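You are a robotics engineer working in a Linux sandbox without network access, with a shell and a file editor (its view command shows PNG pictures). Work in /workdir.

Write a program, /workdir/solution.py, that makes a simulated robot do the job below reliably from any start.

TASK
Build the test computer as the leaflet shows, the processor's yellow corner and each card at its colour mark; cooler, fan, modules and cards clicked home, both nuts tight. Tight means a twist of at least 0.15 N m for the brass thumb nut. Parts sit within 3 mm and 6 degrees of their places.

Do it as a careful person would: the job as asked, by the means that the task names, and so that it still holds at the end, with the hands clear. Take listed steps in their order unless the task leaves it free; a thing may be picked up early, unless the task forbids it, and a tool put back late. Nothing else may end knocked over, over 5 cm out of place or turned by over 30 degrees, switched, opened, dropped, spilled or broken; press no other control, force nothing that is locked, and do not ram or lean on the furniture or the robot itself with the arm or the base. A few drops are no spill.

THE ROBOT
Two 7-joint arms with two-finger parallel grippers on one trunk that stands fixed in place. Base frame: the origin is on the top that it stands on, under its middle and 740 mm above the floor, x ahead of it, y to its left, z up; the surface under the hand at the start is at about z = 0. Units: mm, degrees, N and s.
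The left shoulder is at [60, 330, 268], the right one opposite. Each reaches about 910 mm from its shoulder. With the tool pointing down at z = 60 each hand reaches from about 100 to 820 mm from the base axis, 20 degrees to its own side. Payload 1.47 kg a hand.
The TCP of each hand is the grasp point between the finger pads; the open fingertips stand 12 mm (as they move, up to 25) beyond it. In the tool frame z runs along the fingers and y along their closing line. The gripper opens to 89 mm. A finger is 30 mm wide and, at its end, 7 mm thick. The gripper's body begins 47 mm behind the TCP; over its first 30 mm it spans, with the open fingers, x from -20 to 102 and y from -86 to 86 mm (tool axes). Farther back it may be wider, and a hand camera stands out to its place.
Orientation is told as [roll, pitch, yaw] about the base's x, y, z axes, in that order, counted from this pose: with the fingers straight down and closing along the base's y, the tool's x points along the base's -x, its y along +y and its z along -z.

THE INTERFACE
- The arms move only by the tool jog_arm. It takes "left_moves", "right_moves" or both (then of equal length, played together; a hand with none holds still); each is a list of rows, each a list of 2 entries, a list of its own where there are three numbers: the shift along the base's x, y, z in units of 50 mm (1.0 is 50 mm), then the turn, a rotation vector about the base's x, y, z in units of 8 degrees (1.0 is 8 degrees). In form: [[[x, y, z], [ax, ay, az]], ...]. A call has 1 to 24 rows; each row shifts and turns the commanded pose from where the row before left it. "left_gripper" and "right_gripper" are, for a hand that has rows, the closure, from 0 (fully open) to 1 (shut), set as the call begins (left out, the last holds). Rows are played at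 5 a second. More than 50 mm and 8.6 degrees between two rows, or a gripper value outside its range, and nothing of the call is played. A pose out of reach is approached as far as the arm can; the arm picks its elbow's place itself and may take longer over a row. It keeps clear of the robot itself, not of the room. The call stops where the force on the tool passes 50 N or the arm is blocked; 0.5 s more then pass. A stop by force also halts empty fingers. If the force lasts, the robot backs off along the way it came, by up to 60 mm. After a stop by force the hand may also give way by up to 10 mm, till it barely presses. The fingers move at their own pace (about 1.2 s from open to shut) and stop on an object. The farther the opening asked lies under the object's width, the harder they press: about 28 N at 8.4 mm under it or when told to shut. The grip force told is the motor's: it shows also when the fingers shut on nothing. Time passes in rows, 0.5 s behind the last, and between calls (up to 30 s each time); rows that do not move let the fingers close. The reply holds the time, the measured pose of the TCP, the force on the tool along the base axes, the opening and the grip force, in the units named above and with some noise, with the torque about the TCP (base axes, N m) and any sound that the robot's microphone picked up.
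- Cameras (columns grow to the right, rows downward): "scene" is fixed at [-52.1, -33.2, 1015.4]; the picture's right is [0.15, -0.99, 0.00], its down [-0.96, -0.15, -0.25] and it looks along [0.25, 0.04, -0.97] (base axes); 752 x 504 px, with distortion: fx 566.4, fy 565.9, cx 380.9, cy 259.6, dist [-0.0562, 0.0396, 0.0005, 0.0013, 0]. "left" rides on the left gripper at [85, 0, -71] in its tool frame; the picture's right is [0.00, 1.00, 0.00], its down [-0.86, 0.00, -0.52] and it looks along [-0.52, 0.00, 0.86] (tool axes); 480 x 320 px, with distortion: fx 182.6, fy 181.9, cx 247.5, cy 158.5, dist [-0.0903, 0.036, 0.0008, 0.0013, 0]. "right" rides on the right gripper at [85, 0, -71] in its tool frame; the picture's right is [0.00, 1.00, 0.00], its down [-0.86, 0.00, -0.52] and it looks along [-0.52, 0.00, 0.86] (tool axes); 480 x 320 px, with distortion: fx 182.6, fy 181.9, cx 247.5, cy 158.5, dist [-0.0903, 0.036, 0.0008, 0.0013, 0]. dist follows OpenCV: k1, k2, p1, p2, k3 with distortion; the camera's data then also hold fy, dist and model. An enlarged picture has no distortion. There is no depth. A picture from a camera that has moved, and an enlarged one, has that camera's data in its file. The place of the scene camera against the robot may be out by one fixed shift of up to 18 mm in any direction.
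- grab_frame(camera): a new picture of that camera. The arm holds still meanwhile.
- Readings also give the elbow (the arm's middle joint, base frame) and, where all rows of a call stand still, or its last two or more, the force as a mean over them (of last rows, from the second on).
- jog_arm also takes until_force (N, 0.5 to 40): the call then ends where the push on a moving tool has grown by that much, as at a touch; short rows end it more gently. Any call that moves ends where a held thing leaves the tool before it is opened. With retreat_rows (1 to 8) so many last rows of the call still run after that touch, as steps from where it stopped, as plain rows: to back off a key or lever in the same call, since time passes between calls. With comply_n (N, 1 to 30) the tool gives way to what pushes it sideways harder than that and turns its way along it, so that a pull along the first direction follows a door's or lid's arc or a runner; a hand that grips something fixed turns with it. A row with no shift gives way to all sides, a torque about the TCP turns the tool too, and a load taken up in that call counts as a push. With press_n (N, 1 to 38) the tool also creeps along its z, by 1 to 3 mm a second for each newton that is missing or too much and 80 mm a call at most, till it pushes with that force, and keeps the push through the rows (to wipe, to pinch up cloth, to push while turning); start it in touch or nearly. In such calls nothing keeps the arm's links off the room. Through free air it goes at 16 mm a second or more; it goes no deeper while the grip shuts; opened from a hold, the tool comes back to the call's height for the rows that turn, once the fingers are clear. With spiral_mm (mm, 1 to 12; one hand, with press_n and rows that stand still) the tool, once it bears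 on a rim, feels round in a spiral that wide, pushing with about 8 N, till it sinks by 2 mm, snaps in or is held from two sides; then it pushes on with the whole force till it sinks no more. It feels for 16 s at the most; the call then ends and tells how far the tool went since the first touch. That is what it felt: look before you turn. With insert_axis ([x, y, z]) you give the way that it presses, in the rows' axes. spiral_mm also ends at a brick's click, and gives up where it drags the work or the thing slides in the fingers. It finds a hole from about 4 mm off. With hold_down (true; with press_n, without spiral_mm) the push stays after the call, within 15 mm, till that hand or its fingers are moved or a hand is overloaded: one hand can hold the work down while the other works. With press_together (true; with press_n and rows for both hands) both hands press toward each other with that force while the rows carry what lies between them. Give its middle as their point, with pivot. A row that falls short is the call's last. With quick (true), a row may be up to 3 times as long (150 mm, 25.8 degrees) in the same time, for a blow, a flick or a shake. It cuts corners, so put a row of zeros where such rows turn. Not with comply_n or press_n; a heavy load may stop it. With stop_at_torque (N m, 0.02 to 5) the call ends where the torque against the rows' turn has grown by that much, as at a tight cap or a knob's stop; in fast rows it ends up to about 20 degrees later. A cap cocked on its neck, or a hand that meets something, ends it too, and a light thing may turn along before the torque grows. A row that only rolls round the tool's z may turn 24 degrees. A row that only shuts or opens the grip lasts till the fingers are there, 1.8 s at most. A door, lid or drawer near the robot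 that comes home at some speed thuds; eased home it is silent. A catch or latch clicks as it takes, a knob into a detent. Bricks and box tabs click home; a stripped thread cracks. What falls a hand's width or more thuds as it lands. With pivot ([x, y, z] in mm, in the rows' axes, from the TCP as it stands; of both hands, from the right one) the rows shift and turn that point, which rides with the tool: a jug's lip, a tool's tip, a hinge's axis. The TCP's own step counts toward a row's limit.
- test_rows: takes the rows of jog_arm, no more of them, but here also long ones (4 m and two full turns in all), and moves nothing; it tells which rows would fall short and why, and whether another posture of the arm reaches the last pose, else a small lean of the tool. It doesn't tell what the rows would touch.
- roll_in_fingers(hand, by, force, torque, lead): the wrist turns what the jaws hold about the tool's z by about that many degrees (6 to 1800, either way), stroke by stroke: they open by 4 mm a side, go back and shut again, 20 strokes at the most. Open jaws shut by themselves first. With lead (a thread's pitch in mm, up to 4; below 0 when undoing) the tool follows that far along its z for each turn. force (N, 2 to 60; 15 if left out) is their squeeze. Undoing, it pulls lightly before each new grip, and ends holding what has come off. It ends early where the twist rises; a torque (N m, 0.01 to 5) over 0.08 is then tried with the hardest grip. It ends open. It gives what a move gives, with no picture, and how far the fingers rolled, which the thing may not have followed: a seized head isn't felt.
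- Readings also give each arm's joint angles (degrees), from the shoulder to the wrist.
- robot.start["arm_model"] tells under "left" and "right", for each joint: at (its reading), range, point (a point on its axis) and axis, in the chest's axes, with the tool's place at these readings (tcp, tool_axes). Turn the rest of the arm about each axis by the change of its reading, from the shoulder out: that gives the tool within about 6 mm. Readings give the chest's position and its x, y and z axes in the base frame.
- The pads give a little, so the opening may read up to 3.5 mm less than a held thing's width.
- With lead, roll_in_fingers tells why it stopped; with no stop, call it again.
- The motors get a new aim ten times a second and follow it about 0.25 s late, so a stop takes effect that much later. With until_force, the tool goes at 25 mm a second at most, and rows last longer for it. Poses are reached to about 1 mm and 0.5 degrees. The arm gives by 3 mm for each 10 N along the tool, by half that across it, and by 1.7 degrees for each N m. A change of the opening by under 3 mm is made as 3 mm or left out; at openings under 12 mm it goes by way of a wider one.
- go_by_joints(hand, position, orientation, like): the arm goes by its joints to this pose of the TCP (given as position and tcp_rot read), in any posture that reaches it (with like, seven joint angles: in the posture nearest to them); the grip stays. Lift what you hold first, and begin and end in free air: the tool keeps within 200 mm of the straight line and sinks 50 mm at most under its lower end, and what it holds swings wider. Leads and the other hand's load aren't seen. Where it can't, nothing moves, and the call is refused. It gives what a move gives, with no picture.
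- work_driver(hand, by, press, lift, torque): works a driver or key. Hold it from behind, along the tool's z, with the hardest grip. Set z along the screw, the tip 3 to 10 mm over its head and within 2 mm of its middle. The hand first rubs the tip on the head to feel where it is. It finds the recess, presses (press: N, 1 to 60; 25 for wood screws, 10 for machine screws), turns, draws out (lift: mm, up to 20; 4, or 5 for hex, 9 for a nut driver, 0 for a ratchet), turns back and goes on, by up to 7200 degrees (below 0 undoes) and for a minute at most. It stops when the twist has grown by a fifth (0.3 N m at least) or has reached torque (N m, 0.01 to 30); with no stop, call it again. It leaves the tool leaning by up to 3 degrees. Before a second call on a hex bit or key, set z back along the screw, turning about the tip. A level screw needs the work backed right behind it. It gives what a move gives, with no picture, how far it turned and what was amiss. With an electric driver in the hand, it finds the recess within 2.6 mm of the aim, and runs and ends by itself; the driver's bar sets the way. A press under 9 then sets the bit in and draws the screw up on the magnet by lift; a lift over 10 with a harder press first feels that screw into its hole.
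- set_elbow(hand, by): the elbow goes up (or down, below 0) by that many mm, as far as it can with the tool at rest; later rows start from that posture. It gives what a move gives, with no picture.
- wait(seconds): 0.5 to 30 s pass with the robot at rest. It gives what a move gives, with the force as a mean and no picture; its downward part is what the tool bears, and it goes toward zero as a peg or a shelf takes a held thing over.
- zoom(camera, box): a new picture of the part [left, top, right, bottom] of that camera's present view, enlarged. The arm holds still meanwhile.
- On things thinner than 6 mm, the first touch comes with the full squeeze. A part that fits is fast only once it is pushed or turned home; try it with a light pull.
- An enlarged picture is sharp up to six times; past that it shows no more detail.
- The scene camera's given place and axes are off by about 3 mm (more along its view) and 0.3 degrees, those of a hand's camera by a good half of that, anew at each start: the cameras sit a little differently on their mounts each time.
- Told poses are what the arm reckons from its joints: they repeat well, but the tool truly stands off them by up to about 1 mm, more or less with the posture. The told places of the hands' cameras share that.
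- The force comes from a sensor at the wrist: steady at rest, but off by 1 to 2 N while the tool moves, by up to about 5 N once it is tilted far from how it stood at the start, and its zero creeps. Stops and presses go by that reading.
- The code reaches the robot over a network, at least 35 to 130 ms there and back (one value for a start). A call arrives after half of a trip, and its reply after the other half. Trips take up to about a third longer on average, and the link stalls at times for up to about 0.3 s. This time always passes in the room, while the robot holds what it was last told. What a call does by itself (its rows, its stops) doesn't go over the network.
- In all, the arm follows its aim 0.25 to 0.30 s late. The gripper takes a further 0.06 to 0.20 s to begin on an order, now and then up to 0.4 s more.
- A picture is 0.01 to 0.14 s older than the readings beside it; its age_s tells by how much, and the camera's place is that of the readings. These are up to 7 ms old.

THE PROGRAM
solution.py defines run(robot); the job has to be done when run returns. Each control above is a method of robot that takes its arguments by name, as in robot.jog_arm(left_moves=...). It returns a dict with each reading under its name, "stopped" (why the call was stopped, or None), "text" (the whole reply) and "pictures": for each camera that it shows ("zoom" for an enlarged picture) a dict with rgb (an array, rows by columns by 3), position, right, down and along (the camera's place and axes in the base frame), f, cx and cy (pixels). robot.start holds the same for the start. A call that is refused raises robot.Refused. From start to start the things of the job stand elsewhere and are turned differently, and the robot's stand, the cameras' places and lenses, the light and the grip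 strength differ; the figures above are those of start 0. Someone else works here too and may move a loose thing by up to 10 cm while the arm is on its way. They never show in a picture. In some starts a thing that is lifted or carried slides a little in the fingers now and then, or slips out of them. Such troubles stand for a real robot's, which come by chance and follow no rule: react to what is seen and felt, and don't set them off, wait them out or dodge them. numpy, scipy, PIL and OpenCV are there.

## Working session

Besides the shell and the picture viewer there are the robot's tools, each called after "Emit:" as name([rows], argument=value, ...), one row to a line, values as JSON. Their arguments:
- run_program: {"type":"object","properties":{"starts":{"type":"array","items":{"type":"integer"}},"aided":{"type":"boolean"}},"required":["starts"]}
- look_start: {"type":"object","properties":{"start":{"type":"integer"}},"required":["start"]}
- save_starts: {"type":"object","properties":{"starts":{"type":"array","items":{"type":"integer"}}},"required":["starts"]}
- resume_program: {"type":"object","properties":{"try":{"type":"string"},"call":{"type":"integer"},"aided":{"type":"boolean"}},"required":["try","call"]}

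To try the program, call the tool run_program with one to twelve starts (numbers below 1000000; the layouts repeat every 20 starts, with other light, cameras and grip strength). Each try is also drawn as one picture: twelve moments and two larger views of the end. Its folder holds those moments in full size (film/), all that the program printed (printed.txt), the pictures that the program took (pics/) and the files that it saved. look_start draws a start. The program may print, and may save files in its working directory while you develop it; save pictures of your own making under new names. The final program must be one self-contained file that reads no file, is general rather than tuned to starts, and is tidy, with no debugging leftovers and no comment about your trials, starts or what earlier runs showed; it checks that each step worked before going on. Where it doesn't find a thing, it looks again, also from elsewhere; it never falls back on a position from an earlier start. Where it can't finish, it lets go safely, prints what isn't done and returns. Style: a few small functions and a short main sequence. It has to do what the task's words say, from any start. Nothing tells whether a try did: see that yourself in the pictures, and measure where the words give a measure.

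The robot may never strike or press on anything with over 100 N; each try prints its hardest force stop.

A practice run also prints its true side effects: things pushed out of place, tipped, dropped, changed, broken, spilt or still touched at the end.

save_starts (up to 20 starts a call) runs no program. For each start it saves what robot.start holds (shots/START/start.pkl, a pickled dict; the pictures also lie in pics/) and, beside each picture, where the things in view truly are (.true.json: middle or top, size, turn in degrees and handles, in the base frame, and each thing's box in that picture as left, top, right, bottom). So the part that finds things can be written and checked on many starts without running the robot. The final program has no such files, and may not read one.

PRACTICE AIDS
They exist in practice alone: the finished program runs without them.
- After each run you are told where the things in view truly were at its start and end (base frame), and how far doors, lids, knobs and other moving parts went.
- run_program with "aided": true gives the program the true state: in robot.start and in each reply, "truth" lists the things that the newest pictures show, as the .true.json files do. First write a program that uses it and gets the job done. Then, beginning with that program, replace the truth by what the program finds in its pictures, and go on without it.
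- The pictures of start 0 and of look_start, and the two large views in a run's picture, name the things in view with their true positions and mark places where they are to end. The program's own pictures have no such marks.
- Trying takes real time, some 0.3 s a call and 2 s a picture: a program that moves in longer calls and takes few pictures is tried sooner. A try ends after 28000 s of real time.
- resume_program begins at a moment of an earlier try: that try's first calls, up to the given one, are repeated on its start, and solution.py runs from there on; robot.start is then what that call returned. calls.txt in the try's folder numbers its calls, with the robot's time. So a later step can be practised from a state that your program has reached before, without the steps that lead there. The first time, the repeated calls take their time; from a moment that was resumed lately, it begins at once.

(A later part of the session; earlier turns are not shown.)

Emit:
run_program(starts=[326,327,328,329,330,331,333,335,336,338,341,342])

```text
start 326: the program ran to its end; ended at 2662 s after 1077 calls; force stops 0; side effects: none; picture: runs/070_start326/film.png
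truly, at the start (base frame, mm): test computer chassis middle [206.0, 74.0, 59.0], turned -89.0 degrees; processor middle [279.0, -158.0, 22.0], turned -92.0 degrees; clamp bar middle [313.0, 276.0, 23.0], turned -3.0 degrees; processor cooler middle [350.0, -176.0, 35.0], turned -92.0 degrees; cooler fan middle [276.0, -230.0, 20.0], turned -92.0 degrees; regulator module middle [342.0, -286.0, 33.0], turned -92.0 degrees; memory module middle [222.0, -181.0, 28.0], turned -92.0 degrees; memory module middle [190.0, -180.0, 28.0], turned -92.0 degrees; video card middle [322.0, 413.0, 52.0], turned -93.0 degrees; sound card middle [319.0, 368.0, 52.0], turned -93.0 degrees; modem card middle [317.0, 323.0, 52.0], turned -93.0 degrees; brass thumb nut middle [196.0, -287.0, 18.0], turned 88.0 degrees; brass thumb nut middle [252.0, -289.0, 18.0], turned 88.0 degrees; computer leaflet middle [572.0, 55.0, 133.0], turned -93.0 degrees; chip holder middle [286.0, -218.0, 14.0], turned -92.0 degrees; card holder middle [321.0, 346.0, 14.0], turned -93.0 degrees
truly, at the end (base frame, mm): test computer chassis middle [206.0, 74.0, 59.0], turned -89.0 degrees; processor middle [232.0, 19.0, 26.0], turned -89.0 degrees; clamp bar middle [313.0, 276.0, 23.0], turned -4.0 degrees; processor cooler middle [232.0, 19.0, 42.0], turned -89.0 degrees; cooler fan middle [232.0, 19.0, 65.0], turned -89.0 degrees; regulator module middle [233.0, -43.0, 39.0], turned -89.0 degrees; memory module middle [145.0, 3.0, 32.0], turned 91.0 degrees; memory module middle [121.0, 2.0, 33.0], turned -89.0 degrees; video card middle [230.0, 164.0, 60.0], turned -89.0 degrees; sound card middle [231.0, 124.0, 63.0], turned -89.0 degrees; modem card middle [233.0, 83.0, 60.0], turned -89.0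 degrees; brass thumb nut middle [197.0, -287.0, 18.0], turned 88.0 degrees; brass thumb nut middle [252.0, -289.0, 18.0], turned 88.0 degrees
, -30, -14, 124, 13, 95, 82] 
  #1070 2652s go_ l  p[355.0, 297.9, 194.9] r[-44.4, 2.3, 7.0] F[-0.5, -1.1, 0.3] g88.7/0 [-25, -24, 1, 152, 44, 75, 143] 
  #1071 2653s jog l {'gripper': 0.1} p[354.9, 297.7, 194.6] r[-44.5, 2.0, 7.1] F[-0.4, -1.0, 0.0] g79.5/0  
  fit#350 CARD 0.23 [ 0.6   6.08 -0.01  0.01 -0.   -2.73]
card: it is not where it was
  #1074 2656s jog r {'gripper': 0.23} p[344.5, -350.1, 499.5] r[0.0, 0.0, -179.9] F[-0.5, 0.4, 0.9] g68.7/0  
  #1076 2660s go_ l  p[340.3, 272.7, 357.4] r[-7.1, -20.2, -100.4] F[-0.7, -1.1, -0.6] g79.5/0 [18, -30, -16, 124, 11, 95, 83] 
  #1077 2662s go_ l  p[345.5, 349.9, 500.2] r[0.0, 0.2, 179.9] F[-0.3, -0.7, -1.2] g79.5/0 [55, -35, -30, 95, -19, 115, 21] 
RESULT [7, 9, 10, 11] real 3393 cpu 1664 zoo 372/189 go_ 243/387 jog 429/390 wai 33/13                                                                                                                                                                                                                                                                                                                                                                                                                                                                                                                                                                                                                                                                                                                                                                                                                                                                                                                                                                                                                                                                                                                                                                                                                                                                                                                                                                                                                                                                                                                    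                                                                                                                                                                                                                                                 .

start 327: the program ran to its end; ended at 1486 s after 736 calls; force stops 0; side effects: none; picture: runs/070_start327/film.png
truly, at the start (base frame, mm): test computer chassis middle [199.0, 128.0, 59.0], turned -179.0 degrees; processor middle [281.0, -102.0, 22.0], turned -87.0 degrees; clamp bar middle [244.0, 320.0, 23.0], turned -4.0 degrees; processor cooler middle [354.0, -113.0, 35.0], turned -87.0 degrees; cooler fan middle [285.0, -174.0, 20.0], turned -87.0 degrees; regulator module middle [356.0, -223.0, 33.0], turned -87.0 degrees; memory module middle [227.0, -129.0, 28.0], turned -87.0 degrees; memory module middle [195.0, -131.0, 28.0], turned -87.0 degrees; video card middle [255.0, 457.0, 52.0], turned -94.0 degrees; sound card middle [251.0, 412.0, 52.0], turned -94.0 degrees; modem card middle [248.0, 367.0, 52.0], turned -94.0 degrees; brass thumb nut middle [210.0, -237.0, 18.0], turned 93.0 degrees; brass thumb nut middle [274.0, -247.0, 18.0], turned 36.0 degrees; computer leaflet middle [566.0, 136.0, 133.0], turned -87.0 degrees; chip holder middle [294.0, -161.0, 14.0], turned -87.0 degrees; card holder middle [252.0, 390.0, 14.0], turned -94.0 degrees
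truly, at the end (base frame, mm): test computer chassis middle [199.0, 128.0, 59.0], turned -179.0 degrees; processor middle [144.0, 102.0, 26.0], turned -179.0 degrees; clamp bar middle [250.0, 38.0, 102.0], turned -179.0 degrees; processor cooler middle [144.0, 102.0, 42.0], turned -179.0 degrees; cooler fan middle [144.0, 102.0, 65.0], turned -179.0 degrees; regulator module middle [82.0, 101.0, 39.0], turned -179.0 degrees; memory module middle [128.0, 189.0, 32.0], turned -179.0 degrees; memory module middle [128.0, 213.0, 32.0], turned -179.0 degrees; video card middle [289.0, 103.0, 59.0], turned -179.0 degrees; sound card middle [248.0, 102.0, 59.0], turned -179.0 degrees; modem card middle [207.0, 102.0, 59.0], turned -179.0 degrees; brass thumb nut middle [177.0, 37.0, 113.0], turned -62.0 degrees; brass thumb nut middle [321.0, 40.0, 113.0], turned 57.0 degrees
] r[0.1, 0.0, 162.8] F[0.3, 0.3, 0.1] g32.0/0  
  #726 1476s jog l {'gripper': 0.0} p[177.7, 36.8, 168.5] r[0.1, 0.0, 162.8] F[0.5, 0.3, 0.4] g88.9/0  
  #727 1477s jog l  p[185.0, 60.3, 168.5] r[0.1, 0.0, 162.8] F[0.3, 0.0, 0.2] g88.9/0  
  #730 1479s jog l  p[170.1, 12.7, 168.1] r[0.1, 0.0, 162.8] F[0.3, 0.1, 0.2] g88.9/0  
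  fit#188 CHASSIS 0.85 [ 0.03 -0.2  -0.02 -0.    0.   -0.  ]
  fit#189 NUT 0.81 [ 0.02  0.02 -0.24 -0.19 -0.42  0.03]
  * check [ 0.71  0.09 -0.23] 0.46 150.03
  #735 1484s go_ l  p[282.1, 88.7, 382.3] r[0.9, 4.9, 162.8] F[0.4, 0.2, 0.1] g88.9/0 [45, -32, 2, 122, 0, 85, 30] 
  #736 1486s go_ l  p[344.9, 349.2, 500.0] r[0.0, -0.2, 180.0] F[0.2, 0.0, 0.2] g88.9/0 [55, -35, -30, 95, -19, 116, 21] 
RESULT built real 1343 cpu 127 zoo 142/65 go_ 87/88 jog 505/682 wai 2/1                                                                                                                                                                                                                                                                                                                                                                                                                                                                                                                                                                                                                                                                                                                                                                                                                                                                                                                                                                                                                                                                                                                                                                                                                                                                                                                                                                                                                                                                                                                                                                                                                                                                                                                                                                     .

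start 328: the program ran to its end; ended at 1754 s after 792 calls; force stops 0; side effects: none; picture: runs/070_start328/film.png
truly, at the start (base frame, mm): test computer chassis middle [194.0, 29.0, 59.0], turned -87.0 degrees; processor middle [232.0, -196.0, 22.0], turned -90.0 degrees; clamp bar middle [222.0, 221.0, 23.0], turned -2.0 degrees; processor cooler middle [304.0, -211.0, 35.0], turned -90.0 degrees; cooler fan middle [233.0, -268.0, 20.0], turned -90.0 degrees; regulator module middle [301.0, -321.0, 33.0], turned -90.0 degrees; memory module middle [177.0, -221.0, 28.0], turned -90.0 degrees; memory module middle [145.0, -222.0, 28.0], turned -90.0 degrees; video card middle [228.0, 358.0, 52.0], turned -92.0 degrees; sound card middle [226.0, 313.0, 52.0], turned -92.0 degrees; modem card middle [224.0, 268.0, 52.0], turned -92.0 degrees; brass thumb nut middle [320.0, -359.0, 11.0], turned 11.0 degrees; brass thumb nut middle [233.0, -336.0, 18.0], turned 127.0 degrees; computer leaflet middle [518.0, 34.0, 133.0], turned -89.0 degrees; chip holder middle [243.0, -256.0, 14.0], turned -90.0 degrees; card holder middle [228.0, 291.0, 14.0], turned -92.0 degrees
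truly, at the end (base frame, mm): test computer chassis middle [193.0, 30.0, 59.0], turned -87.0 degrees; processor middle [221.0, -25.0, 26.0], turned -87.0 degrees; clamp bar middle [281.0, 83.0, 102.0], turned -87.0 degrees; processor cooler middle [221.0, -25.0, 42.0], turned -87.0 degrees; cooler fan middle [221.0, -25.0, 65.0], turned -87.0 degrees; regulator module middle [224.0, -87.0, 39.0], turned -87.0 degrees; memory module middle [135.0, -43.0, 33.0], turned -87.0 degrees; memory module middle [111.0, -44.0, 33.0], turned 93.0 degrees; video card middle [216.0, 120.0, 59.0], turned -87.0 degrees; sound card middle [218.0, 79.0, 59.0], turned -87.0 degrees; modem card middle [220.0, 38.0, 59.0], turned -87.0 degrees; brass thumb nut middle [278.0, 154.0, 113.0], turned -164.0 degrees; brass thumb nut middle [285.0, 10.0, 113.0], turned -151.0 degrees
89.9] F[0.4, 0.0, -0.6] g32.0/0  
  #782 1744s jog l {'gripper': 0.0} p[277.9, 153.1, 168.2] r[-0.1, 0.1, -89.9] F[0.5, 0.0, -0.7] g88.8/0  
  #783 1745s jog l  p[252.9, 153.5, 167.9] r[-0.1, 0.1, -89.9] F[0.7, -0.2, -0.6] g88.8/0  
  #786 1747s jog l  p[303.2, 153.3, 168.0] r[-0.1, 0.1, -89.9] F[0.3, 0.1, -0.6] g88.8/0  
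  fit#212 CHASSIS 0.86 [-0.45 -0.13  0.    0.    0.    0.03]
  fit#213 NUT 0.74 [ 0.11  0.24 -0.34  0.1   0.38  0.09]
  * check [ 0.83 -0.36 -0.32] 0.39 0.09
  #791 1752s go_ l  p[319.8, 170.8, 382.8] r[3.9, 1.4, -145.2] F[0.2, 0.1, -0.9] g88.8/0 [29, -36, 2, 124, 1, 88, 65] 
  #792 1754s go_ l  p[344.8, 350.6, 500.5] r[0.3, 0.1, -180.0] F[0.5, 0.0, -0.5] g88.8/0 [55, -36, -30, 95, -19, 115, 21] 
RESULT built real 1771 cpu 285 zoo 174/94 go_ 110/121 jog 504/659 wai 4/2                                                                                                                                                                                                                                                                                                                                                                                                                                                                                                                                                                                                                                                                                                                                                                                                                                                                                                                                                                                                                                                                                                                                                                                                                                                                                                                                                                                                                                                                                                                                                                                                                                                                                                                                                                     .

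start 329: the program ran to its end; ended at 1668 s after 782 calls; force stops 0; side effects: none; picture: runs/070_start329/film.png
truly, at the start (base frame, mm): test computer chassis middle [241.0, -71.0, 59.0], turned 91.0 degrees; processor middle [332.0, -297.0, 22.0], turned -98.0 degrees; clamp bar middle [374.0, 134.0, 23.0], turned 7.0 degrees; processor cooler middle [401.0, -322.0, 35.0], turned -98.0 degrees; cooler fan middle [322.0, -368.0, 20.0], turned -98.0 degrees; regulator module middle [382.0, -430.0, 33.0], turned -98.0 degrees; memory module middle [274.0, -314.0, 28.0], turned -98.0 degrees; memory module middle [242.0, -310.0, 28.0], turned -98.0 degrees; video card middle [359.0, 270.0, 52.0], turned -83.0 degrees; sound card middle [364.0, 225.0, 52.0], turned -83.0 degrees; modem card middle [369.0, 181.0, 52.0], turned -83.0 degrees; brass thumb nut middle [421.0, -395.0, 18.0], turned 3.0 degrees; brass thumb nut middle [292.0, -425.0, 18.0], turned 82.0 degrees; computer leaflet middle [613.0, -118.0, 133.0], turned -84.0 degrees; chip holder middle [334.0, -358.0, 14.0], turned -98.0 degrees; card holder middle [369.0, 204.0, 14.0], turned -83.0 degrees
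truly, at the end (base frame, mm): test computer chassis middle [240.0, -70.0, 59.0], turned 90.0 degrees; processor middle [215.0, -14.0, 26.0], turned 90.0 degrees; clamp bar middle [150.0, -118.0, 102.0], turned 90.0 degrees; processor cooler middle [214.0, -14.0, 42.0], turned -90.0 degrees; cooler fan middle [214.0, -14.0, 65.0], turned 90.0 degrees; regulator module middle [214.0, 48.0, 39.0], turned 90.0 degrees; memory module middle [301.0, 0.0, 33.0], turned -90.0 degrees; memory module middle [325.0, 1.0, 32.0], turned 90.0 degrees; video card middle [214.0, -159.0, 59.0], turned 90.0 degrees; sound card middle [214.0, -118.0, 59.0], turned 90.0 degrees; modem card middle [214.0, -78.0, 59.0], turned 90.0 degrees; brass thumb nut middle [150.0, -190.0, 113.0], turned 70.0 degrees; brass thumb nut middle [149.0, -46.0, 113.0], turned -135.0 degrees
-0.1] g88.9/0  
  #772 1657s jog r  p[130.3, -10.2, 167.8] r[-0.2, 0.1, 27.4] F[0.9, -1.0, 0.1] g88.9/0  
  #775 1659s jog r  p[148.5, -46.4, 168.1] r[-0.2, 0.1, 27.4] F[0.5, -0.9, 0.1] g88.9/0  
  fit#196 CHASSIS 0.92 [ 0.02 -0.03 -0.06 -0.    0.   -0.01]
  fit#197 NUT 0.79 [-0.66 -0.23  0.42  0.23  0.18 -0.04]
  * check [0.84 1.45 0.42] 0.29 -120.04
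  #780 1664s go_ r  p[268.1, -70.3, 277.0] r[-0.9, -0.6, -32.4] F[0.8, -1.2, -0.2] g88.9/0 [52, -28, 0, 135, -1, 74, -96] 
  #781 1666s go_ r  p[353.9, -165.9, 386.7] r[-0.5, -2.7, -92.6] F[0.7, -1.0, 0.0] g88.9/0 [34, -24, -2, 114, -3, 92, -56] 
  #782 1668s go_ r  p[345.0, -349.5, 500.2] r[-0.2, 0.3, 179.9] F[0.7, -0.9, -0.2] g88.9/0 [15, -28, -11, 96, -5, 111, 3] 
RESULT built real 1536 cpu 178 zoo 148/71 go_ 100/118 jog 532/716 wai 2/1                                                                                                                                                                                                                                                                                                                                                                                                                                                                                                                                                                                                                                                                                                                                                                                                                                                                                                                                                                                                                                                                                                                                                                                                                                                                                                                                                                                                                                                                                                                                                                                                                                                                                                                                                                     .

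start 330: the program ran to its end; ended at 1761 s after 832 calls; force stops 0; side effects: none; picture: runs/070_start330/film.png
truly, at the start (base frame, mm): test computer chassis middle [301.0, 25.0, 59.0], turned 167.0 degrees; processor middle [331.0, -190.0, 22.0], turned -95.0 degrees; clamp bar middle [354.0, 239.0, 23.0], turned -14.0 degrees; processor cooler middle [401.0, -211.0, 35.0], turned -95.0 degrees; cooler fan middle [325.0, -262.0, 20.0], turned -95.0 degrees; regulator module middle [389.0, -320.0, 33.0], turned -95.0 degrees; memory module middle [274.0, -211.0, 28.0], turned -95.0 degrees; memory module middle [242.0, -208.0, 28.0], turned -95.0 degrees; video card middle [386.0, 372.0, 52.0], turned -104.0 degrees; sound card middle [376.0, 328.0, 52.0], turned -104.0 degrees; modem card middle [365.0, 285.0, 52.0], turned -104.0 degrees; brass thumb nut middle [250.0, -372.0, 8.0], turned 72.0 degrees; brass thumb nut middle [187.0, -291.0, 8.0], turned 47.0 degrees; computer leaflet middle [617.0, 22.0, 133.0], turned -93.0 degrees; card holder middle [373.0, 307.0, 14.0], turned -104.0 degrees; chip holder middle [336.0, -251.0, 14.0], turned -95.0 degrees
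truly, at the end (base frame, mm): test computer chassis middle [301.0, 25.0, 59.0], turned 167.0 degrees; processor middle [240.0, 13.0, 26.0], turned 167.0 degrees; clamp bar middle [326.0, -74.0, 102.0], turned 167.0 degrees; processor cooler middle [241.0, 14.0, 42.0], turned 167.0 degrees; cooler fan middle [241.0, 14.0, 65.0], turned 167.0 degrees; regulator module middle [180.0, 27.0, 39.0], turned 167.0 degrees; memory module middle [247.0, 101.0, 33.0], turned 167.0 degrees; memory module middle [253.0, 125.0, 32.0], turned -13.0 degrees; video card middle [381.0, -22.0, 59.0], turned 167.0 degrees; sound card middle [342.0, -12.0, 59.0], turned 167.0 degrees; modem card middle [302.0, -3.0, 59.0], turned 167.0 degrees; brass thumb nut middle [397.0, -91.0, 113.0], turned -7.0 degrees; brass thumb nut middle [257.0, -58.0, 113.0], turned 171.0 degrees
F[0.8, -0.9, -0.5] g32.0/0  
  #822 1751s jog l {'gripper': 0.0} p[259.0, -58.5, 168.2] r[0.0, 0.0, 155.7] F[0.8, -0.8, -0.6] g89.0/0  
  #823 1752s jog l  p[269.4, -36.1, 167.9] r[0.1, 0.0, 155.7] F[0.5, -0.5, -0.1] g89.0/0  
  #826 1754s jog l  p[248.3, -81.5, 168.1] r[0.0, 0.0, 155.6] F[0.9, -0.6, -0.2] g89.0/0  
  fit#203 CHASSIS 0.87 [ 0.11 -0.03 -0.04 -0.    0.   -0.07]
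  fit#204 NUT 0.83 [ 0.15 -0.09 -0.08  0.21 -0.35 -0.04]
  * check [ 0.5  -0.   -0.07] 0.41 149.96
  #831 1759s go_ l  p[363.4, 74.4, 387.1] r[-7.5, 8.1, 164.6] F[0.8, -0.5, -0.4] g89.0/0 [48, -18, -1, 110, -11, 85, 33] 
  #832 1761s go_ l  p[344.7, 349.7, 499.7] r[-0.2, 0.1, 179.9] F[1.1, -1.3, -0.3] g89.0/0 [55, -35, -30, 95, -19, 115, 21] 
RESULT built real 1588 cpu 203 zoo 172/76 go_ 122/124 jog 534/702 wai 4/2                                                                                                                                                                                                                                                                                                                                                                                                                                                                                                                                                                                                                                                                                                                                                                                                                                                                                                                                                                                                                                                                                                                                                                                                                                                                                                                                                                                                                                                                                                                                                                                                                                                                                                                                                                     .

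start 331: the program ran to its end; ended at 1562 s after 776 calls; force stops 0; side effects: none; picture: runs/070_start331/film.png
truly, at the start (base frame, mm): test computer chassis middle [343.0, 6.0, 59.0], turned -95.0 degrees; processor middle [325.0, -195.0, 22.0], turned -90.0 degrees; clamp bar middle [330.0, 242.0, 23.0], turned 13.0 degrees; processor cooler middle [397.0, -210.0, 35.0], turned -90.0 degrees; cooler fan middle [325.0, -267.0, 20.0], turned -90.0 degrees; regulator module middle [393.0, -320.0, 33.0], turned -90.0 degrees; memory module middle [270.0, -220.0, 28.0], turned -90.0 degrees; memory module middle [238.0, -220.0, 28.0], turned -90.0 degrees; video card middle [300.0, 376.0, 52.0], turned -77.0 degrees; sound card middle [310.0, 332.0, 52.0], turned -77.0 degrees; modem card middle [320.0, 288.0, 52.0], turned -77.0 degrees; brass thumb nut middle [254.0, -364.0, 11.0], turned 179.0 degrees; brass thumb nut middle [303.0, -327.0, 18.0], turned 90.0 degrees; chip holder middle [335.0, -255.0, 14.0], turned -90.0 degrees; computer leaflet middle [618.0, 2.0, 133.0], turned -85.0 degrees; card holder middle [317.0, 311.0, 14.0], turned -77.0 degrees
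truly, at the end (base frame, mm): test computer chassis middle [342.0, 6.0, 59.0], turned -95.0 degrees; processor middle [363.0, -52.0, 26.0], turned -95.0 degrees; clamp bar middle [436.0, 46.0, 102.0], turned -95.0 degrees; processor cooler middle [362.0, -52.0, 42.0], turned -95.0 degrees; cooler fan middle [362.0, -52.0, 65.0], turned -95.0 degrees; regulator module middle [358.0, -114.0, 39.0], turned -95.0 degrees; memory module middle [275.0, -58.0, 32.0], turned -95.0 degrees; memory module middle [251.0, -57.0, 32.0], turned -95.0 degrees; video card middle [376.0, 92.0, 59.0], turned -95.0 degrees; sound card middle [373.0, 52.0, 59.0], turned -95.0 degrees; modem card middle [370.0, 11.0, 59.0], turned -95.0 degrees; brass thumb nut middle [430.0, -25.0, 113.0], turned 38.0 degrees; brass thumb nut middle [442.0, 118.0, 113.0], turned -29.0 degrees
0.5, 0.5, -0.2] g32.5/0  
  #766 1553s jog l {'gripper': 0.0} p[431.0, -21.7, 168.1] r[0.0, 0.1, -110.0] F[-0.5, 0.5, -0.2] g88.7/0  
  #767 1554s jog l  p[408.0, -13.0, 167.9] r[0.0, 0.1, -110.0] F[-0.4, 0.6, 0.0] g88.7/0  
  #770 1556s jog l  p[454.7, -30.2, 168.2] r[0.0, 0.1, -110.0] F[-0.6, 0.5, -0.2] g88.7/0  
  fit#187 CHASSIS 0.78 [-0.05  0.13 -0.04  0.   -0.   -0.03]
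  fit#188 NUT 0.77 [ 0.07 -0.3  -1.08  0.25  0.27 -0.13]
  * check [ 0.47  0.42 -1.08] 0.37 149.87
  #775 1560s go_ l  p[441.2, 124.3, 399.2] r[-0.8, 9.7, -147.1] F[-0.7, 0.2, -0.2] g88.7/0 [43, -11, -8, 101, -11, 86, 68] 
  #776 1562s go_ l  p[344.9, 350.0, 500.4] r[0.0, 0.2, -179.9] F[-0.6, 0.4, -0.1] g88.7/0 [55, -35, -30, 95, -19, 115, 21] 
RESULT built real 1337 cpu 136 zoo 148/65 go_ 98/105 jog 528/655 wai 2/1                                                                                                                                                                                                                                                                                                                                                                                                                                                                                                                                                                                                                                                                                                                                                                                                                                                                                                                                                                                                                                                                                                                                                                                                                                                                                                                                                                                                                                                                                                                                                                                                                                                                                                                                                                     .

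start 333: the program ran to its end; ended at 1726 s after 847 calls; force stops 0; side effects: none; picture: runs/070_start333/film.png
truly, at the start (base frame, mm): test computer chassis middle [245.0, 77.0, 59.0], turned -26.0 degrees; processor middle [268.0, -151.0, 22.0], turned -100.0 degrees; clamp bar middle [303.0, 290.0, 23.0], turned -9.0 degrees; processor cooler middle [336.0, -178.0, 35.0], turned -100.0 degrees; cooler fan middle [256.0, -222.0, 20.0], turned -100.0 degrees; regulator module middle [314.0, -286.0, 33.0], turned -100.0 degrees; memory module middle [209.0, -166.0, 28.0], turned -100.0 degrees; memory module middle [178.0, -161.0, 28.0], turned -100.0 degrees; video card middle [324.0, 426.0, 52.0], turned -99.0 degrees; sound card middle [317.0, 381.0, 52.0], turned -99.0 degrees; modem card middle [310.0, 337.0, 52.0], turned -99.0 degrees; brass thumb nut middle [169.0, -268.0, 18.0], turned 80.0 degrees; brass thumb nut middle [224.0, -277.0, 18.0], turned 80.0 degrees; computer leaflet middle [564.0, 64.0, 133.0], turned -93.0 degrees; chip holder middle [268.0, -212.0, 14.0], turned -100.0 degrees; card holder middle [316.0, 359.0, 14.0], turned -99.0 degrees
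truly, at the end (base frame, mm): test computer chassis middle [245.0, 79.0, 59.0], turned -27.0 degrees; processor middle [306.0, 76.0, 26.0], turned -27.0 degrees; clamp bar middle [243.0, 181.0, 102.0], turned -26.0 degrees; processor cooler middle [306.0, 76.0, 42.0], turned -27.0 degrees; cooler fan middle [306.0, 76.0, 65.0], turned -27.0 degrees; regulator module middle [361.0, 47.0, 39.0], turned -27.0 degrees; memory module middle [279.0, -8.0, 32.0], turned -27.0 degrees; memory module middle [269.0, -30.0, 32.0], turned 153.0 degrees; video card middle [177.0, 143.0, 59.0], turned -27.0 degrees; sound card middle [213.0, 124.0, 59.0], turned -27.0 degrees; modem card middle [250.0, 106.0, 59.0], turned -27.0 degrees; brass thumb nut middle [307.0, 149.0, 113.0], turned -31.0 degrees; brass thumb nut middle [178.0, 213.0, 113.0], turned -76.0 degrees
2, -1.3, -0.1] g88.9/0  
  #837 1716s jog r  p[286.7, 133.7, 168.0] r[0.1, 0.1, -45.9] F[0.1, -1.4, -0.4] g88.9/0  
  #840 1717s jog r  p[322.5, 168.4, 168.4] r[0.1, 0.2, -45.9] F[-0.1, -1.2, -0.3] g88.9/0  
  fit#209 CHASSIS 0.81 [-0.35 -0.65 -0.    0.    0.   -0.03]
  fit#210 NUT 0.80 [-0.   -0.04 -0.18  0.26 -0.18  0.09]
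  * check [ 0.44  0.42 -0.17] 0.32 150.09
  #845 1722s jog l {'gripper': 0.77} p[345.3, 350.1, 500.7] r[0.0, -0.2, -179.8] F[0.4, 0.4, 0.5] g20.2/0  
  #846 1724s go_ r  p[460.5, -97.5, 356.7] r[8.6, -7.2, -114.7] F[-0.2, -1.4, 0.5] g88.9/0 [16, -2, 20, 98, -10, 86, -29] 
  #847 1726s go_ r  p[345.6, -349.2, 499.9] r[0.1, -0.2, -180.0] F[-0.3, -1.2, -0.2] g88.9/0 [14, -27, -11, 96, -5, 111, 3] 
RESULT built real 1604 cpu 192 zoo 171/82 go_ 117/127 jog 553/723 wai 6/3                                                                                                                                                                                                                                                                                                                                                                                                                                                                                                                                                                                                                                                                                                                                                                                                                                                                                                                                                                                                                                                                                                                                                                                                                                                                                                                                                                                                                                                                                                                                                                                                                                                                                                                                                                     .

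start 335: the program ran to its end; ended at 1587 s after 800 calls; force stops 0; side effects: none; picture: runs/070_start335/film.png
truly, at the start (base frame, mm): test computer chassis middle [306.0, 13.0, 59.0], turned -88.0 degrees; processor middle [324.0, -209.0, 22.0], turned -90.0 degrees; clamp bar middle [336.0, 232.0, 23.0], turned 6.0 degrees; processor cooler middle [396.0, -223.0, 35.0], turned -90.0 degrees; cooler fan middle [325.0, -281.0, 20.0], turned -90.0 degrees; regulator module middle [393.0, -333.0, 33.0], turned -90.0 degrees; memory module middle [269.0, -235.0, 28.0], turned -90.0 degrees; memory module middle [237.0, -235.0, 28.0], turned -90.0 degrees; video card middle [321.0, 368.0, 52.0], turned -84.0 degrees; sound card middle [326.0, 323.0, 52.0], turned -84.0 degrees; modem card middle [331.0, 278.0, 52.0], turned -84.0 degrees; brass thumb nut middle [247.0, -342.0, 18.0], turned 90.0 degrees; brass thumb nut middle [292.0, -342.0, 18.0], turned -57.0 degrees; chip holder middle [334.0, -269.0, 14.0], turned -90.0 degrees; computer leaflet middle [615.0, -26.0, 133.0], turned -89.0 degrees; card holder middle [331.0, 302.0, 14.0], turned -84.0 degrees
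truly, at the end (base frame, mm): test computer chassis middle [305.0, 12.0, 59.0], turned -88.0 degrees; processor middle [332.0, -43.0, 26.0], turned -89.0 degrees; clamp bar middle [395.0, 64.0, 102.0], turned -88.0 degrees; processor cooler middle [332.0, -43.0, 42.0], turned -88.0 degrees; cooler fan middle [332.0, -43.0, 65.0], turned -88.0 degrees; regulator module middle [334.0, -105.0, 39.0], turned -88.0 degrees; memory module middle [245.0, -60.0, 32.0], turned 92.0 degrees; memory module middle [221.0, -60.0, 32.0], turned -88.0 degrees; video card middle [330.0, 102.0, 59.0], turned -88.0 degrees; sound card middle [331.0, 61.0, 59.0], turned -88.0 degrees; modem card middle [332.0, 20.0, 59.0], turned -88.0 degrees; brass thumb nut middle [392.0, 135.0, 113.0], turned 65.0 degrees; brass thumb nut middle [396.0, -9.0, 113.0], turned 26.0 degrees
0.4, -0.7, 0.3] g32.0/0  
  #790 1578s jog r {'gripper': 0.0} p[397.7, -6.0, 167.7] r[-0.1, 0.3, -109.8] F[-0.3, -0.6, 0.3] g88.4/0  
  #791 1579s jog r  p[374.4, 2.5, 168.4] r[-0.1, 0.3, -109.8] F[-0.2, -0.5, 0.3] g88.4/0  
  #794 1580s jog r  p[421.3, -14.6, 168.4] r[-0.1, 0.3, -109.8] F[-0.4, -0.9, 0.1] g88.4/0  
  fit#216 CHASSIS 0.80 [-0.39 -0.19  0.01 -0.    0.   -0.19]
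  fit#217 NUT 0.88 [-0.45 -0.59  0.41  0.34  0.11  0.02]
  * check [ 0.88 -0.3   0.42] 0.36 -89.98
  #799 1585s go_ r  p[456.8, -180.3, 352.3] r[4.6, -0.7, -144.7] F[-0.3, -1.0, 0.5] g88.4/0 [18, -11, 5, 108, -4, 82, -12] 
  #800 1587s go_ r  p[345.6, -349.4, 499.8] r[0.0, 0.1, -179.7] F[0.0, -0.6, 0.4] g88.4/0 [14, -27, -11, 96, -5, 111, 3] 
RESULT built real 1479 cpu 174 zoo 167/79 go_ 103/105 jog 526/692 wai 4/2                                                                                                                                                                                                                                                                                                                                                                                                                                                                                                                                                                                                                                                                                                                                                                                                                                                                                                                                                                                                                                                                                                                                                                                                                                                                                                                                                                                                                                                                                                                                                                                                                                                                                                                                                                     .

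start 336: the program ran to its end; ended at 1606 s after 821 calls; force stops 0; side effects: none; picture: runs/070_start336/film.png
truly, at the start (base frame, mm): test computer chassis middle [331.0, 23.0, 59.0], turned 24.0 degrees; processor middle [325.0, -195.0, 22.0], turned -90.0 degrees; clamp bar middle [335.0, 242.0, 23.0], turned 12.0 degrees; processor cooler middle [397.0, -210.0, 35.0], turned -90.0 degrees; cooler fan middle [325.0, -267.0, 20.0], turned -90.0 degrees; regulator module middle [393.0, -320.0, 33.0], turned -90.0 degrees; memory module middle [270.0, -220.0, 28.0], turned -90.0 degrees; memory module middle [238.0, -220.0, 28.0], turned -90.0 degrees; video card middle [307.0, 376.0, 52.0], turned -78.0 degrees; sound card middle [317.0, 332.0, 52.0], turned -78.0 degrees; modem card middle [326.0, 288.0, 52.0], turned -78.0 degrees; brass thumb nut middle [372.0, -359.0, 11.0], turned -11.0 degrees; brass thumb nut middle [303.0, -327.0, 18.0], turned 90.0 degrees; computer leaflet middle [619.0, 54.0, 133.0], turned -91.0 degrees; chip holder middle [335.0, -255.0, 14.0], turned -90.0 degrees; card holder middle [324.0, 311.0, 14.0], turned -78.0 degrees
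truly, at the end (base frame, mm): test computer chassis middle [331.0, 24.0, 59.0], turned 24.0 degrees; processor middle [372.0, 69.0, 26.0], turned 24.0 degrees; clamp bar middle [251.0, 87.0, 102.0], turned 24.0 degrees; processor cooler middle [372.0, 69.0, 42.0], turned 24.0 degrees; cooler fan middle [372.0, 69.0, 65.0], turned 24.0 degrees; regulator module middle [429.0, 94.0, 39.0], turned 24.0 degrees; memory module middle [420.0, -5.0, 33.0], turned -156.0 degrees; memory module middle [430.0, -27.0, 32.0], turned 24.0 degrees; video card middle [239.0, 13.0, 59.0], turned 24.0 degrees; sound card middle [276.0, 29.0, 60.0], turned 24.0 degrees; modem card middle [313.0, 46.0, 59.0], turned 24.0 degrees; brass thumb nut middle [185.0, 58.0, 113.0], turned 136.0 degrees; brass thumb nut middle [316.0, 116.0, 113.0], turned -24.0 degrees
[0.0, -0.3, -1.2] g32.5/0  
  #810 1596s jog l {'gripper': 0.0} p[184.7, 58.5, 168.6] r[0.0, -0.2, -158.6] F[0.0, -0.3, -1.0] g88.9/0  
  #811 1597s jog l  p[175.7, 81.6, 168.7] r[0.0, -0.2, -158.6] F[0.5, -0.2, -0.8] g88.9/0  
  #814 1599s jog l  p[193.6, 34.5, 168.4] r[0.0, -0.2, -158.6] F[0.0, 0.2, -0.8] g88.9/0  
  fit#228 CHASSIS 0.97 [-0.24  0.33 -0.01  0.    0.   -0.17]
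  fit#229 NUT 0.88 [-0.55  0.01 -1.31  0.13 -0.65  0.15]
  * check [-0.29 -0.03 -1.31] 0.66 -179.85
  #819 1603s go_ l  p[280.5, 100.9, 386.0] r[2.8, 3.9, -179.1] F[-0.1, 0.2, -0.4] g88.9/0 [41, -34, 4, 122, 1, 87, 45] 
  #820 1606s go_ l  p[344.7, 349.5, 499.2] r[0.0, 0.0, 179.8] F[-0.4, 0.0, -0.7] g88.9/0 [55, -35, -30, 95, -19, 115, 21] 
RESULT built real 1534 cpu 195 zoo 196/87 go_ 114/118 jog 498/644 wai 12/7                                                                                                                                                                                                                                                                                                                                                                                                                                                                                                                                                                                                                                                                                                                                                                                                                                                                                                                                                                                                                                                                                                                                                                                                                                                                                                                                                                                                                                                                                                                                                                                                                                                                                                                                                                     .

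start 338: the program ran to its end; ended at 5838 s after 2580 calls; force stops 1, the hardest at 50 N; side effects: none; picture: runs/070_start338/film.png
truly, at the start (base frame, mm): test computer chassis middle [264.0, 16.0, 59.0], turned 153.0 degrees; processor middle [318.0, -198.0, 22.0], turned -87.0 degrees; clamp bar middle [352.0, 244.0, 23.0], turned -14.0 degrees; processor cooler middle [391.0, -210.0, 35.0], turned -87.0 degrees; cooler fan middle [322.0, -270.0, 20.0], turned -87.0 degrees; regulator module middle [393.0, -320.0, 33.0], turned -87.0 degrees; memory module middle [265.0, -226.0, 28.0], turned -87.0 degrees; memory module middle [233.0, -228.0, 28.0], turned -87.0 degrees; video card middle [385.0, 376.0, 52.0], turned -104.0 degrees; sound card middle [374.0, 333.0, 52.0], turned -104.0 degrees; modem card middle [364.0, 289.0, 52.0], turned -104.0 degrees; brass thumb nut middle [216.0, -358.0, 10.0], turned -170.0 degrees; brass thumb nut middle [455.0, -358.0, 8.0], turned -146.0 degrees; computer leaflet middle [613.0, 53.0, 133.0], turned -89.0 degrees; chip holder middle [332.0, -258.0, 14.0], turned -87.0 degrees; card holder middle [372.0, 311.0, 14.0], turned -104.0 degrees
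truly, at the end (base frame, mm): test computer chassis middle [255.0, 3.0, 59.0], turned 149.0 degrees; processor middle [194.0, 11.0, 26.0], turned 148.0 degrees; clamp bar middle [249.0, -100.0, 102.0], turned 148.0 degrees; processor cooler middle [194.0, 11.0, 42.0], turned -31.0 degrees; cooler fan middle [194.0, 11.0, 65.0], turned 148.0 degrees; regulator module middle [141.0, 43.0, 39.0], turned 149.0 degrees; memory module middle [228.0, 92.0, 32.0], turned 149.0 degrees; memory module middle [240.0, 113.0, 32.0], turned -31.0 degrees; video card middle [317.0, -67.0, 59.0], turned 149.0 degrees; sound card middle [282.0, -45.0, 59.0], turned 149.0 degrees; modem card middle [248.0, -24.0, 59.0], turned 149.0 degrees; brass thumb nut middle [187.0, -62.0, 113.0], turned 119.0 degrees; brass thumb nut middle [310.0, -137.0, 113.0], turned -137.0 degrees
.4, -2.4] g31.9/0  
  #2570 5828s jog l {'gripper': 0.0} p[185.6, -60.0, 168.1] r[0.0, 0.0, 133.7] F[0.7, -1.3, -2.1] g88.9/0  
  #2571 5829s jog l  p[203.6, -42.7, 168.1] r[0.0, 0.0, 133.7] F[0.0, -1.1, -2.3] g88.9/0  
  #2574 5831s jog l  p[167.1, -77.8, 168.1] r[0.0, 0.0, 133.7] F[0.5, -1.3, -2.1] g88.9/0  
  fit#543 CHASSIS 0.83 [-0.25  0.05 -0.05 -0.    0.   -0.05]
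  fit#544 NUT 0.78 [ 0.32 -0.5   0.23  0.14  0.26 -0.01]
  * check [ 0.55 -0.17  0.25] 0.29 149.98
  #2579 5836s go_ l  p[323.3, 55.9, 385.6] r[-6.6, 6.8, 152.3] F[0.1, -1.7, -1.7] g88.9/0 [47, -21, 4, 114, -7, 84, 24] 
  #2580 5838s go_ l  p[345.0, 349.7, 500.1] r[0.0, -0.2, 180.0] F[0.3, -1.2, -1.9] g88.9/0 [55, -35, -30, 94, -19, 116, 21] 
RESULT built real 4848 cpu 1647 zoo 708/267 go_ 531/707 jog 1297/1366 wai 44/19                                                                                                                                                                                                                                                                                                                                                                                                                                                                                                                                                                                                                                                                                                                                                                                                                                                                                                                                                                                                                                                                                                                                                                                                                                                                                                                                                                                                                                                                                                                                                                                                                                                                                                                                                                     .

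start 341: the program ran to its end; ended at 2586 s after 1116 calls; force stops 0; side effects: none; picture: runs/070_start341/film.png
truly, at the start (base frame, mm): test computer chassis middle [226.0, 115.0, 59.0], turned 2.0 degrees; processor middle [275.0, -145.0, 22.0], turned -90.0 degrees; clamp bar middle [241.0, 287.0, 23.0], turned -11.0 degrees; processor cooler middle [347.0, -160.0, 35.0], turned -90.0 degrees; cooler fan middle [266.0, -64.0, 6.0], turned -158.0 degrees; regulator module middle [343.0, -270.0, 33.0], turned -90.0 degrees; memory module middle [220.0, -170.0, 28.0], turned -90.0 degrees; memory module middle [188.0, -170.0, 28.0], turned -90.0 degrees; video card middle [267.0, 422.0, 52.0], turned -101.0 degrees; sound card middle [259.0, 377.0, 52.0], turned -101.0 degrees; modem card middle [250.0, 333.0, 52.0], turned -101.0 degrees; brass thumb nut middle [302.0, -312.0, 10.0], turned 16.0 degrees; brass thumb nut middle [253.0, -277.0, 18.0], turned 90.0 degrees; chip holder middle [285.0, -205.0, 14.0], turned -90.0 degrees; computer leaflet middle [566.0, 62.0, 133.0], turned -87.0 degrees; card holder middle [257.0, 355.0, 14.0], turned -101.0 degrees
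truly, at the end (base frame, mm): test computer chassis middle [226.0, 115.0, 59.0], turned 3.0 degrees; processor middle [281.0, 143.0, 26.0], turned 3.0 degrees; clamp bar middle [174.0, 204.0, 102.0], turned 3.0 degrees; processor cooler middle [281.0, 143.0, 42.0], turned 3.0 degrees; cooler fan middle [281.0, 143.0, 65.0], turned 3.0 degrees; regulator module middle [343.0, 146.0, 39.0], turned 3.0 degrees; memory module middle [299.0, 56.0, 32.0], turned -177.0 degrees; memory module middle [299.0, 32.0, 32.0], turned 3.0 degrees; video card middle [136.0, 137.0, 59.0], turned 3.0 degrees; sound card middle [176.0, 139.0, 59.0], turned 3.0 degrees; modem card middle [217.0, 142.0, 59.0], turned 3.0 degrees; brass thumb nut middle [102.0, 200.0, 113.0], turned 107.0 degrees; brass thumb nut middle [246.0, 207.0, 113.0], turned -36.0 degrees
] F[0.8, 0.8, 0.2] g32.4/0  
  #1106 2578s jog l {'gripper': 0.0} p[246.1, 206.6, 168.7] r[-0.2, 0.0, -178.5] F[0.8, 0.9, 0.2] g88.8/0  
  #1107 2579s jog l  p[245.1, 231.8, 168.6] r[-0.1, 0.0, -178.5] F[0.8, 0.7, 0.4] g88.8/0  
  #1110 2581s jog l  p[246.3, 181.1, 168.5] r[-0.2, 0.0, -178.6] F[0.7, 0.9, 0.3] g88.8/0  
  fit#259 CHASSIS 0.97 [ 0.27  0.1  -0.03  0.   -0.   -0.04]
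  fit#260 NUT 0.81 [-0.11  0.04 -0.23 -0.27 -0.21 -0.02]
  * check [-0.45 -0.64 -0.23] 0.34 -30.02
  #1115 2585s go_ l  p[286.2, 190.8, 375.6] r[3.2, 2.3, 169.7] F[0.8, 0.8, 0.6] g88.8/0 [36, -43, -4, 129, 0, 90, 23] 
  #1116 2586s go_ l  p[345.0, 349.8, 499.5] r[0.3, 0.1, 179.9] F[0.7, 0.8, 0.5] g88.8/0 [55, -35, -30, 95, -19, 115, 21] 
RESULT built real 2712 cpu 676 zoo 257/122 go_ 194/270 jog 655/808 wai 10/5                                                                                                                                                                                                                                                                                                                                                                                                                                                                                                                                                                                                                                                                                                                                                                                                                                                                                                                                                                                                                                                                                                                                                                                                                                                                                                                                                                                                                                                                                                                                                                                                                                                                                                                                                                     .

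start 342: the program ran to its end; ended at 1703 s after 857 calls; force stops 0; side effects: none; picture: runs/070_start342/film.png
truly, at the start (base frame, mm): test computer chassis middle [333.0, 66.0, 59.0], turned -179.0 degrees; processor middle [324.0, -219.0, 22.0], turned -91.0 degrees; clamp bar middle [347.0, 232.0, 23.0], turned -10.0 degrees; processor cooler middle [312.0, -102.0, 23.0], turned -22.0 degrees; cooler fan middle [323.0, -291.0, 20.0], turned -91.0 degrees; regulator module middle [390.0, -345.0, 33.0], turned -91.0 degrees; memory module middle [268.0, -243.0, 28.0], turned -91.0 degrees; memory module middle [236.0, -243.0, 28.0], turned -91.0 degrees; video card middle [371.0, 366.0, 52.0], turned -100.0 degrees; sound card middle [363.0, 322.0, 52.0], turned -100.0 degrees; modem card middle [355.0, 278.0, 52.0], turned -100.0 degrees; brass thumb nut middle [244.0, -350.0, 18.0], turned 89.0 degrees; brass thumb nut middle [300.0, -351.0, 18.0], turned 89.0 degrees; computer leaflet middle [629.0, -109.0, 133.0], turned -88.0 degrees; card holder middle [362.0, 300.0, 14.0], turned -100.0 degrees; chip holder middle [333.0, -279.0, 14.0], turned -91.0 degrees
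truly, at the end (base frame, mm): test computer chassis middle [333.0, 67.0, 59.0], turned -179.0 degrees; processor middle [277.0, 41.0, 26.0], turned -179.0 degrees; clamp bar middle [382.0, -22.0, 102.0], turned -178.0 degrees; processor cooler middle [277.0, 41.0, 42.0], turned -179.0 degrees; cooler fan middle [277.0, 41.0, 65.0], turned 91.0 degrees; regulator module middle [215.0, 39.0, 39.0], turned -179.0 degrees; memory module middle [261.0, 128.0, 32.0], turned -179.0 degrees; memory module middle [261.0, 152.0, 32.0], turned 1.0 degrees; video card middle [422.0, 42.0, 59.0], turned -179.0 degrees; sound card middle [381.0, 41.0, 59.0], turned -179.0 degrees; modem card middle [341.0, 40.0, 59.0], turned -179.0 degrees; brass thumb nut middle [454.0, -21.0, 113.0], turned 74.0 degrees; brass thumb nut middle [310.0, -24.0, 113.0], turned -133.0 degrees
3] F[-0.4, 0.9, -1.0] g32.0/0  
  #847 1694s jog r {'gripper': 0.0} p[309.5, -24.0, 168.8] r[0.0, -0.2, 179.7] F[-0.2, 1.0, -0.9] g88.7/0  
  #848 1695s jog r  p[309.6, 1.2, 168.9] r[0.0, -0.2, 179.7] F[-0.3, 0.9, -1.0] g88.7/0  
  #851 1697s jog r  p[309.3, -48.8, 168.7] r[0.0, -0.2, 179.7] F[-0.1, 1.0, -0.8] g88.7/0  
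  fit#248 CHASSIS 0.88 [ 0.12 -0.08 -0.01 -0.   -0.    0.01]
  fit#249 NUT 0.75 [ 0.43  0.27  0.48  0.44 -0.4   0.02]
  * check [-0.17 -0.22  0.49] 0.59 0.01
  #856 1702s go_ r  p[392.1, -162.7, 346.1] r[0.7, 1.1, -177.4] F[-0.4, 1.2, -1.1] g88.7/0 [18, -21, 8, 119, 2, 82, 22] 
  #857 1703s go_ r  p[344.9, -351.0, 500.5] r[-0.2, 0.4, 179.9] F[-0.5, 0.8, -0.6] g88.7/0 [15, -28, -11, 96, -5, 111, 3] 
RESULT built real 1631 cpu 230 zoo 211/97 go_ 112/114 jog 526/690 wai 8/4                                                                                                                                                                                                                                                                                                                                                                                                                                                                                                                                                                                                                                                                                                                                                                                                                                                                                                                                                                                                                                                                                                                                                                                                                                                                                                                                                                                                                                                                                                                                                                                                                                                                                                                                                                     .
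```

```bash
cd /workdir; for s in 326 327 328 329 330 331 333 335 336 338 341 342; do echo "--- $s"; grep -v "^  \|^==\|^RESULT" runs/070_start$s/printed.txt | cut -c1-90 | uniq -c | awk '{$1=$1};1' | tr '\n' ';'; echo; done; echo; grep -h -B1 "\* drawn" runs/070_start*/printed.txt | grep "\* drawn" | awk '{gsub(/[\[\]]/," "); print $5}' | sort -n | tr '\n' ' '; echo; grep -h -B3 "\* drawn" runs/070_start*/printed.txt | grep "\* shut" | awk '{gsub(/[\[\]]/," "); printf "%.1f\n", sqrt($3*$3+$4*$4)}' | sort -n | tr '\n' ' '
```

```text
--- 326
1 regulator: the right hand was held up;1 regulator: the right hand met something;1 card: it is not seen in the fingers;1 card: the fingers missed it;13 card: it is not where it was;
--- 327

--- 328
1 nut: it is not where it was;
--- 329

--- 330
1 nut: the fingers missed it;
--- 331

--- 333
1 card: the left hand met something;1 nut: the left arm was stopped on its way;
--- 335
1 memory module: the left hand met something;
--- 336
1 fan: it is not where it was;1 nut: the right arm has no free way;1 nut: it found no way there; nothing moved;2 nut: the right arm has no free way;
--- 338
1 processor: the right arm was stopped on its way;3 processor: it cannot be got into a good grip;1 processor: it is not where it was;1 processor: the fingers missed it;1 regulator: the right arm was stopped on its way;2 regulator: the fingers missed it;1 memory module: the left hand met something;1 card: the left hand met something;1 card: it slipped out;1 card: the left arm was stopped on its way;8 card: the fingers missed it;1 card: it is not where it was;
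--- 341
1 memory module: the left arm was stopped on its way;1 memory module: it cannot be got into a good grip;1 card: the left hand met something;1 card: the left arm was stopped on its way;
--- 342
1 fan: it is not where it was;2 fan: it is not seen in the fingers;

-1.2 -1.1 -1.1 -1.1 -1. -1. -0.9 -0.9 -0.9 -0.9 -0.9 -0.8 -0.8 -0.8 -0.8 -0.8 -0.8 -0.7 -0.7 -0.7 -0.7 -0.7 -0.7 -0.7 -0.7 -0.7 -0.7 -0.6 -0.6 -0.5 -0.5 -0.5 -0.5 -0.5 -0.5 -0.5 -0.4 -0.4 -0.4 -0.4 -0.4 -0.4 -0.4 -0.4 -0.4 -0.4 -0.4 -0.4 -0.4 -0.4 -0.3 -0.3 -0.3 -0.3 -0.3 -0.3 -0.3 -0.2 -0.2 -0.2 -0.2 -0.2 -0.2 -0.2 -0.2 -0.2 -0.1 -0.1 -0.1 -0.1 0. 0. 
0.0 0.0 0.1 0.1 0.1 0.1 0.1 0.1 0.1 0.1 0.1 0.1 0.1 0.1 0.2 0.2 0.2 0.2 0.2 0.2 0.2 0.2 0.2 0.2 0.2 0.2 0.3 0.3 0.3 0.3 0.3 0.3 0.3 0.4 0.4 0.4 0.4 0.4 0.4 0.4 0.5 0.5 0.5 0.5 0.5 0.5 0.6 0.6 0.6 0.7 0.7 0.8 0.9 0.9 0.9 1.0 1.1 1.1 1.2 1.3 1.4 1.5 1.7 1.7 2.1 2.1 2.6 2.6 2.6 2.7 2.8 3.0 
```

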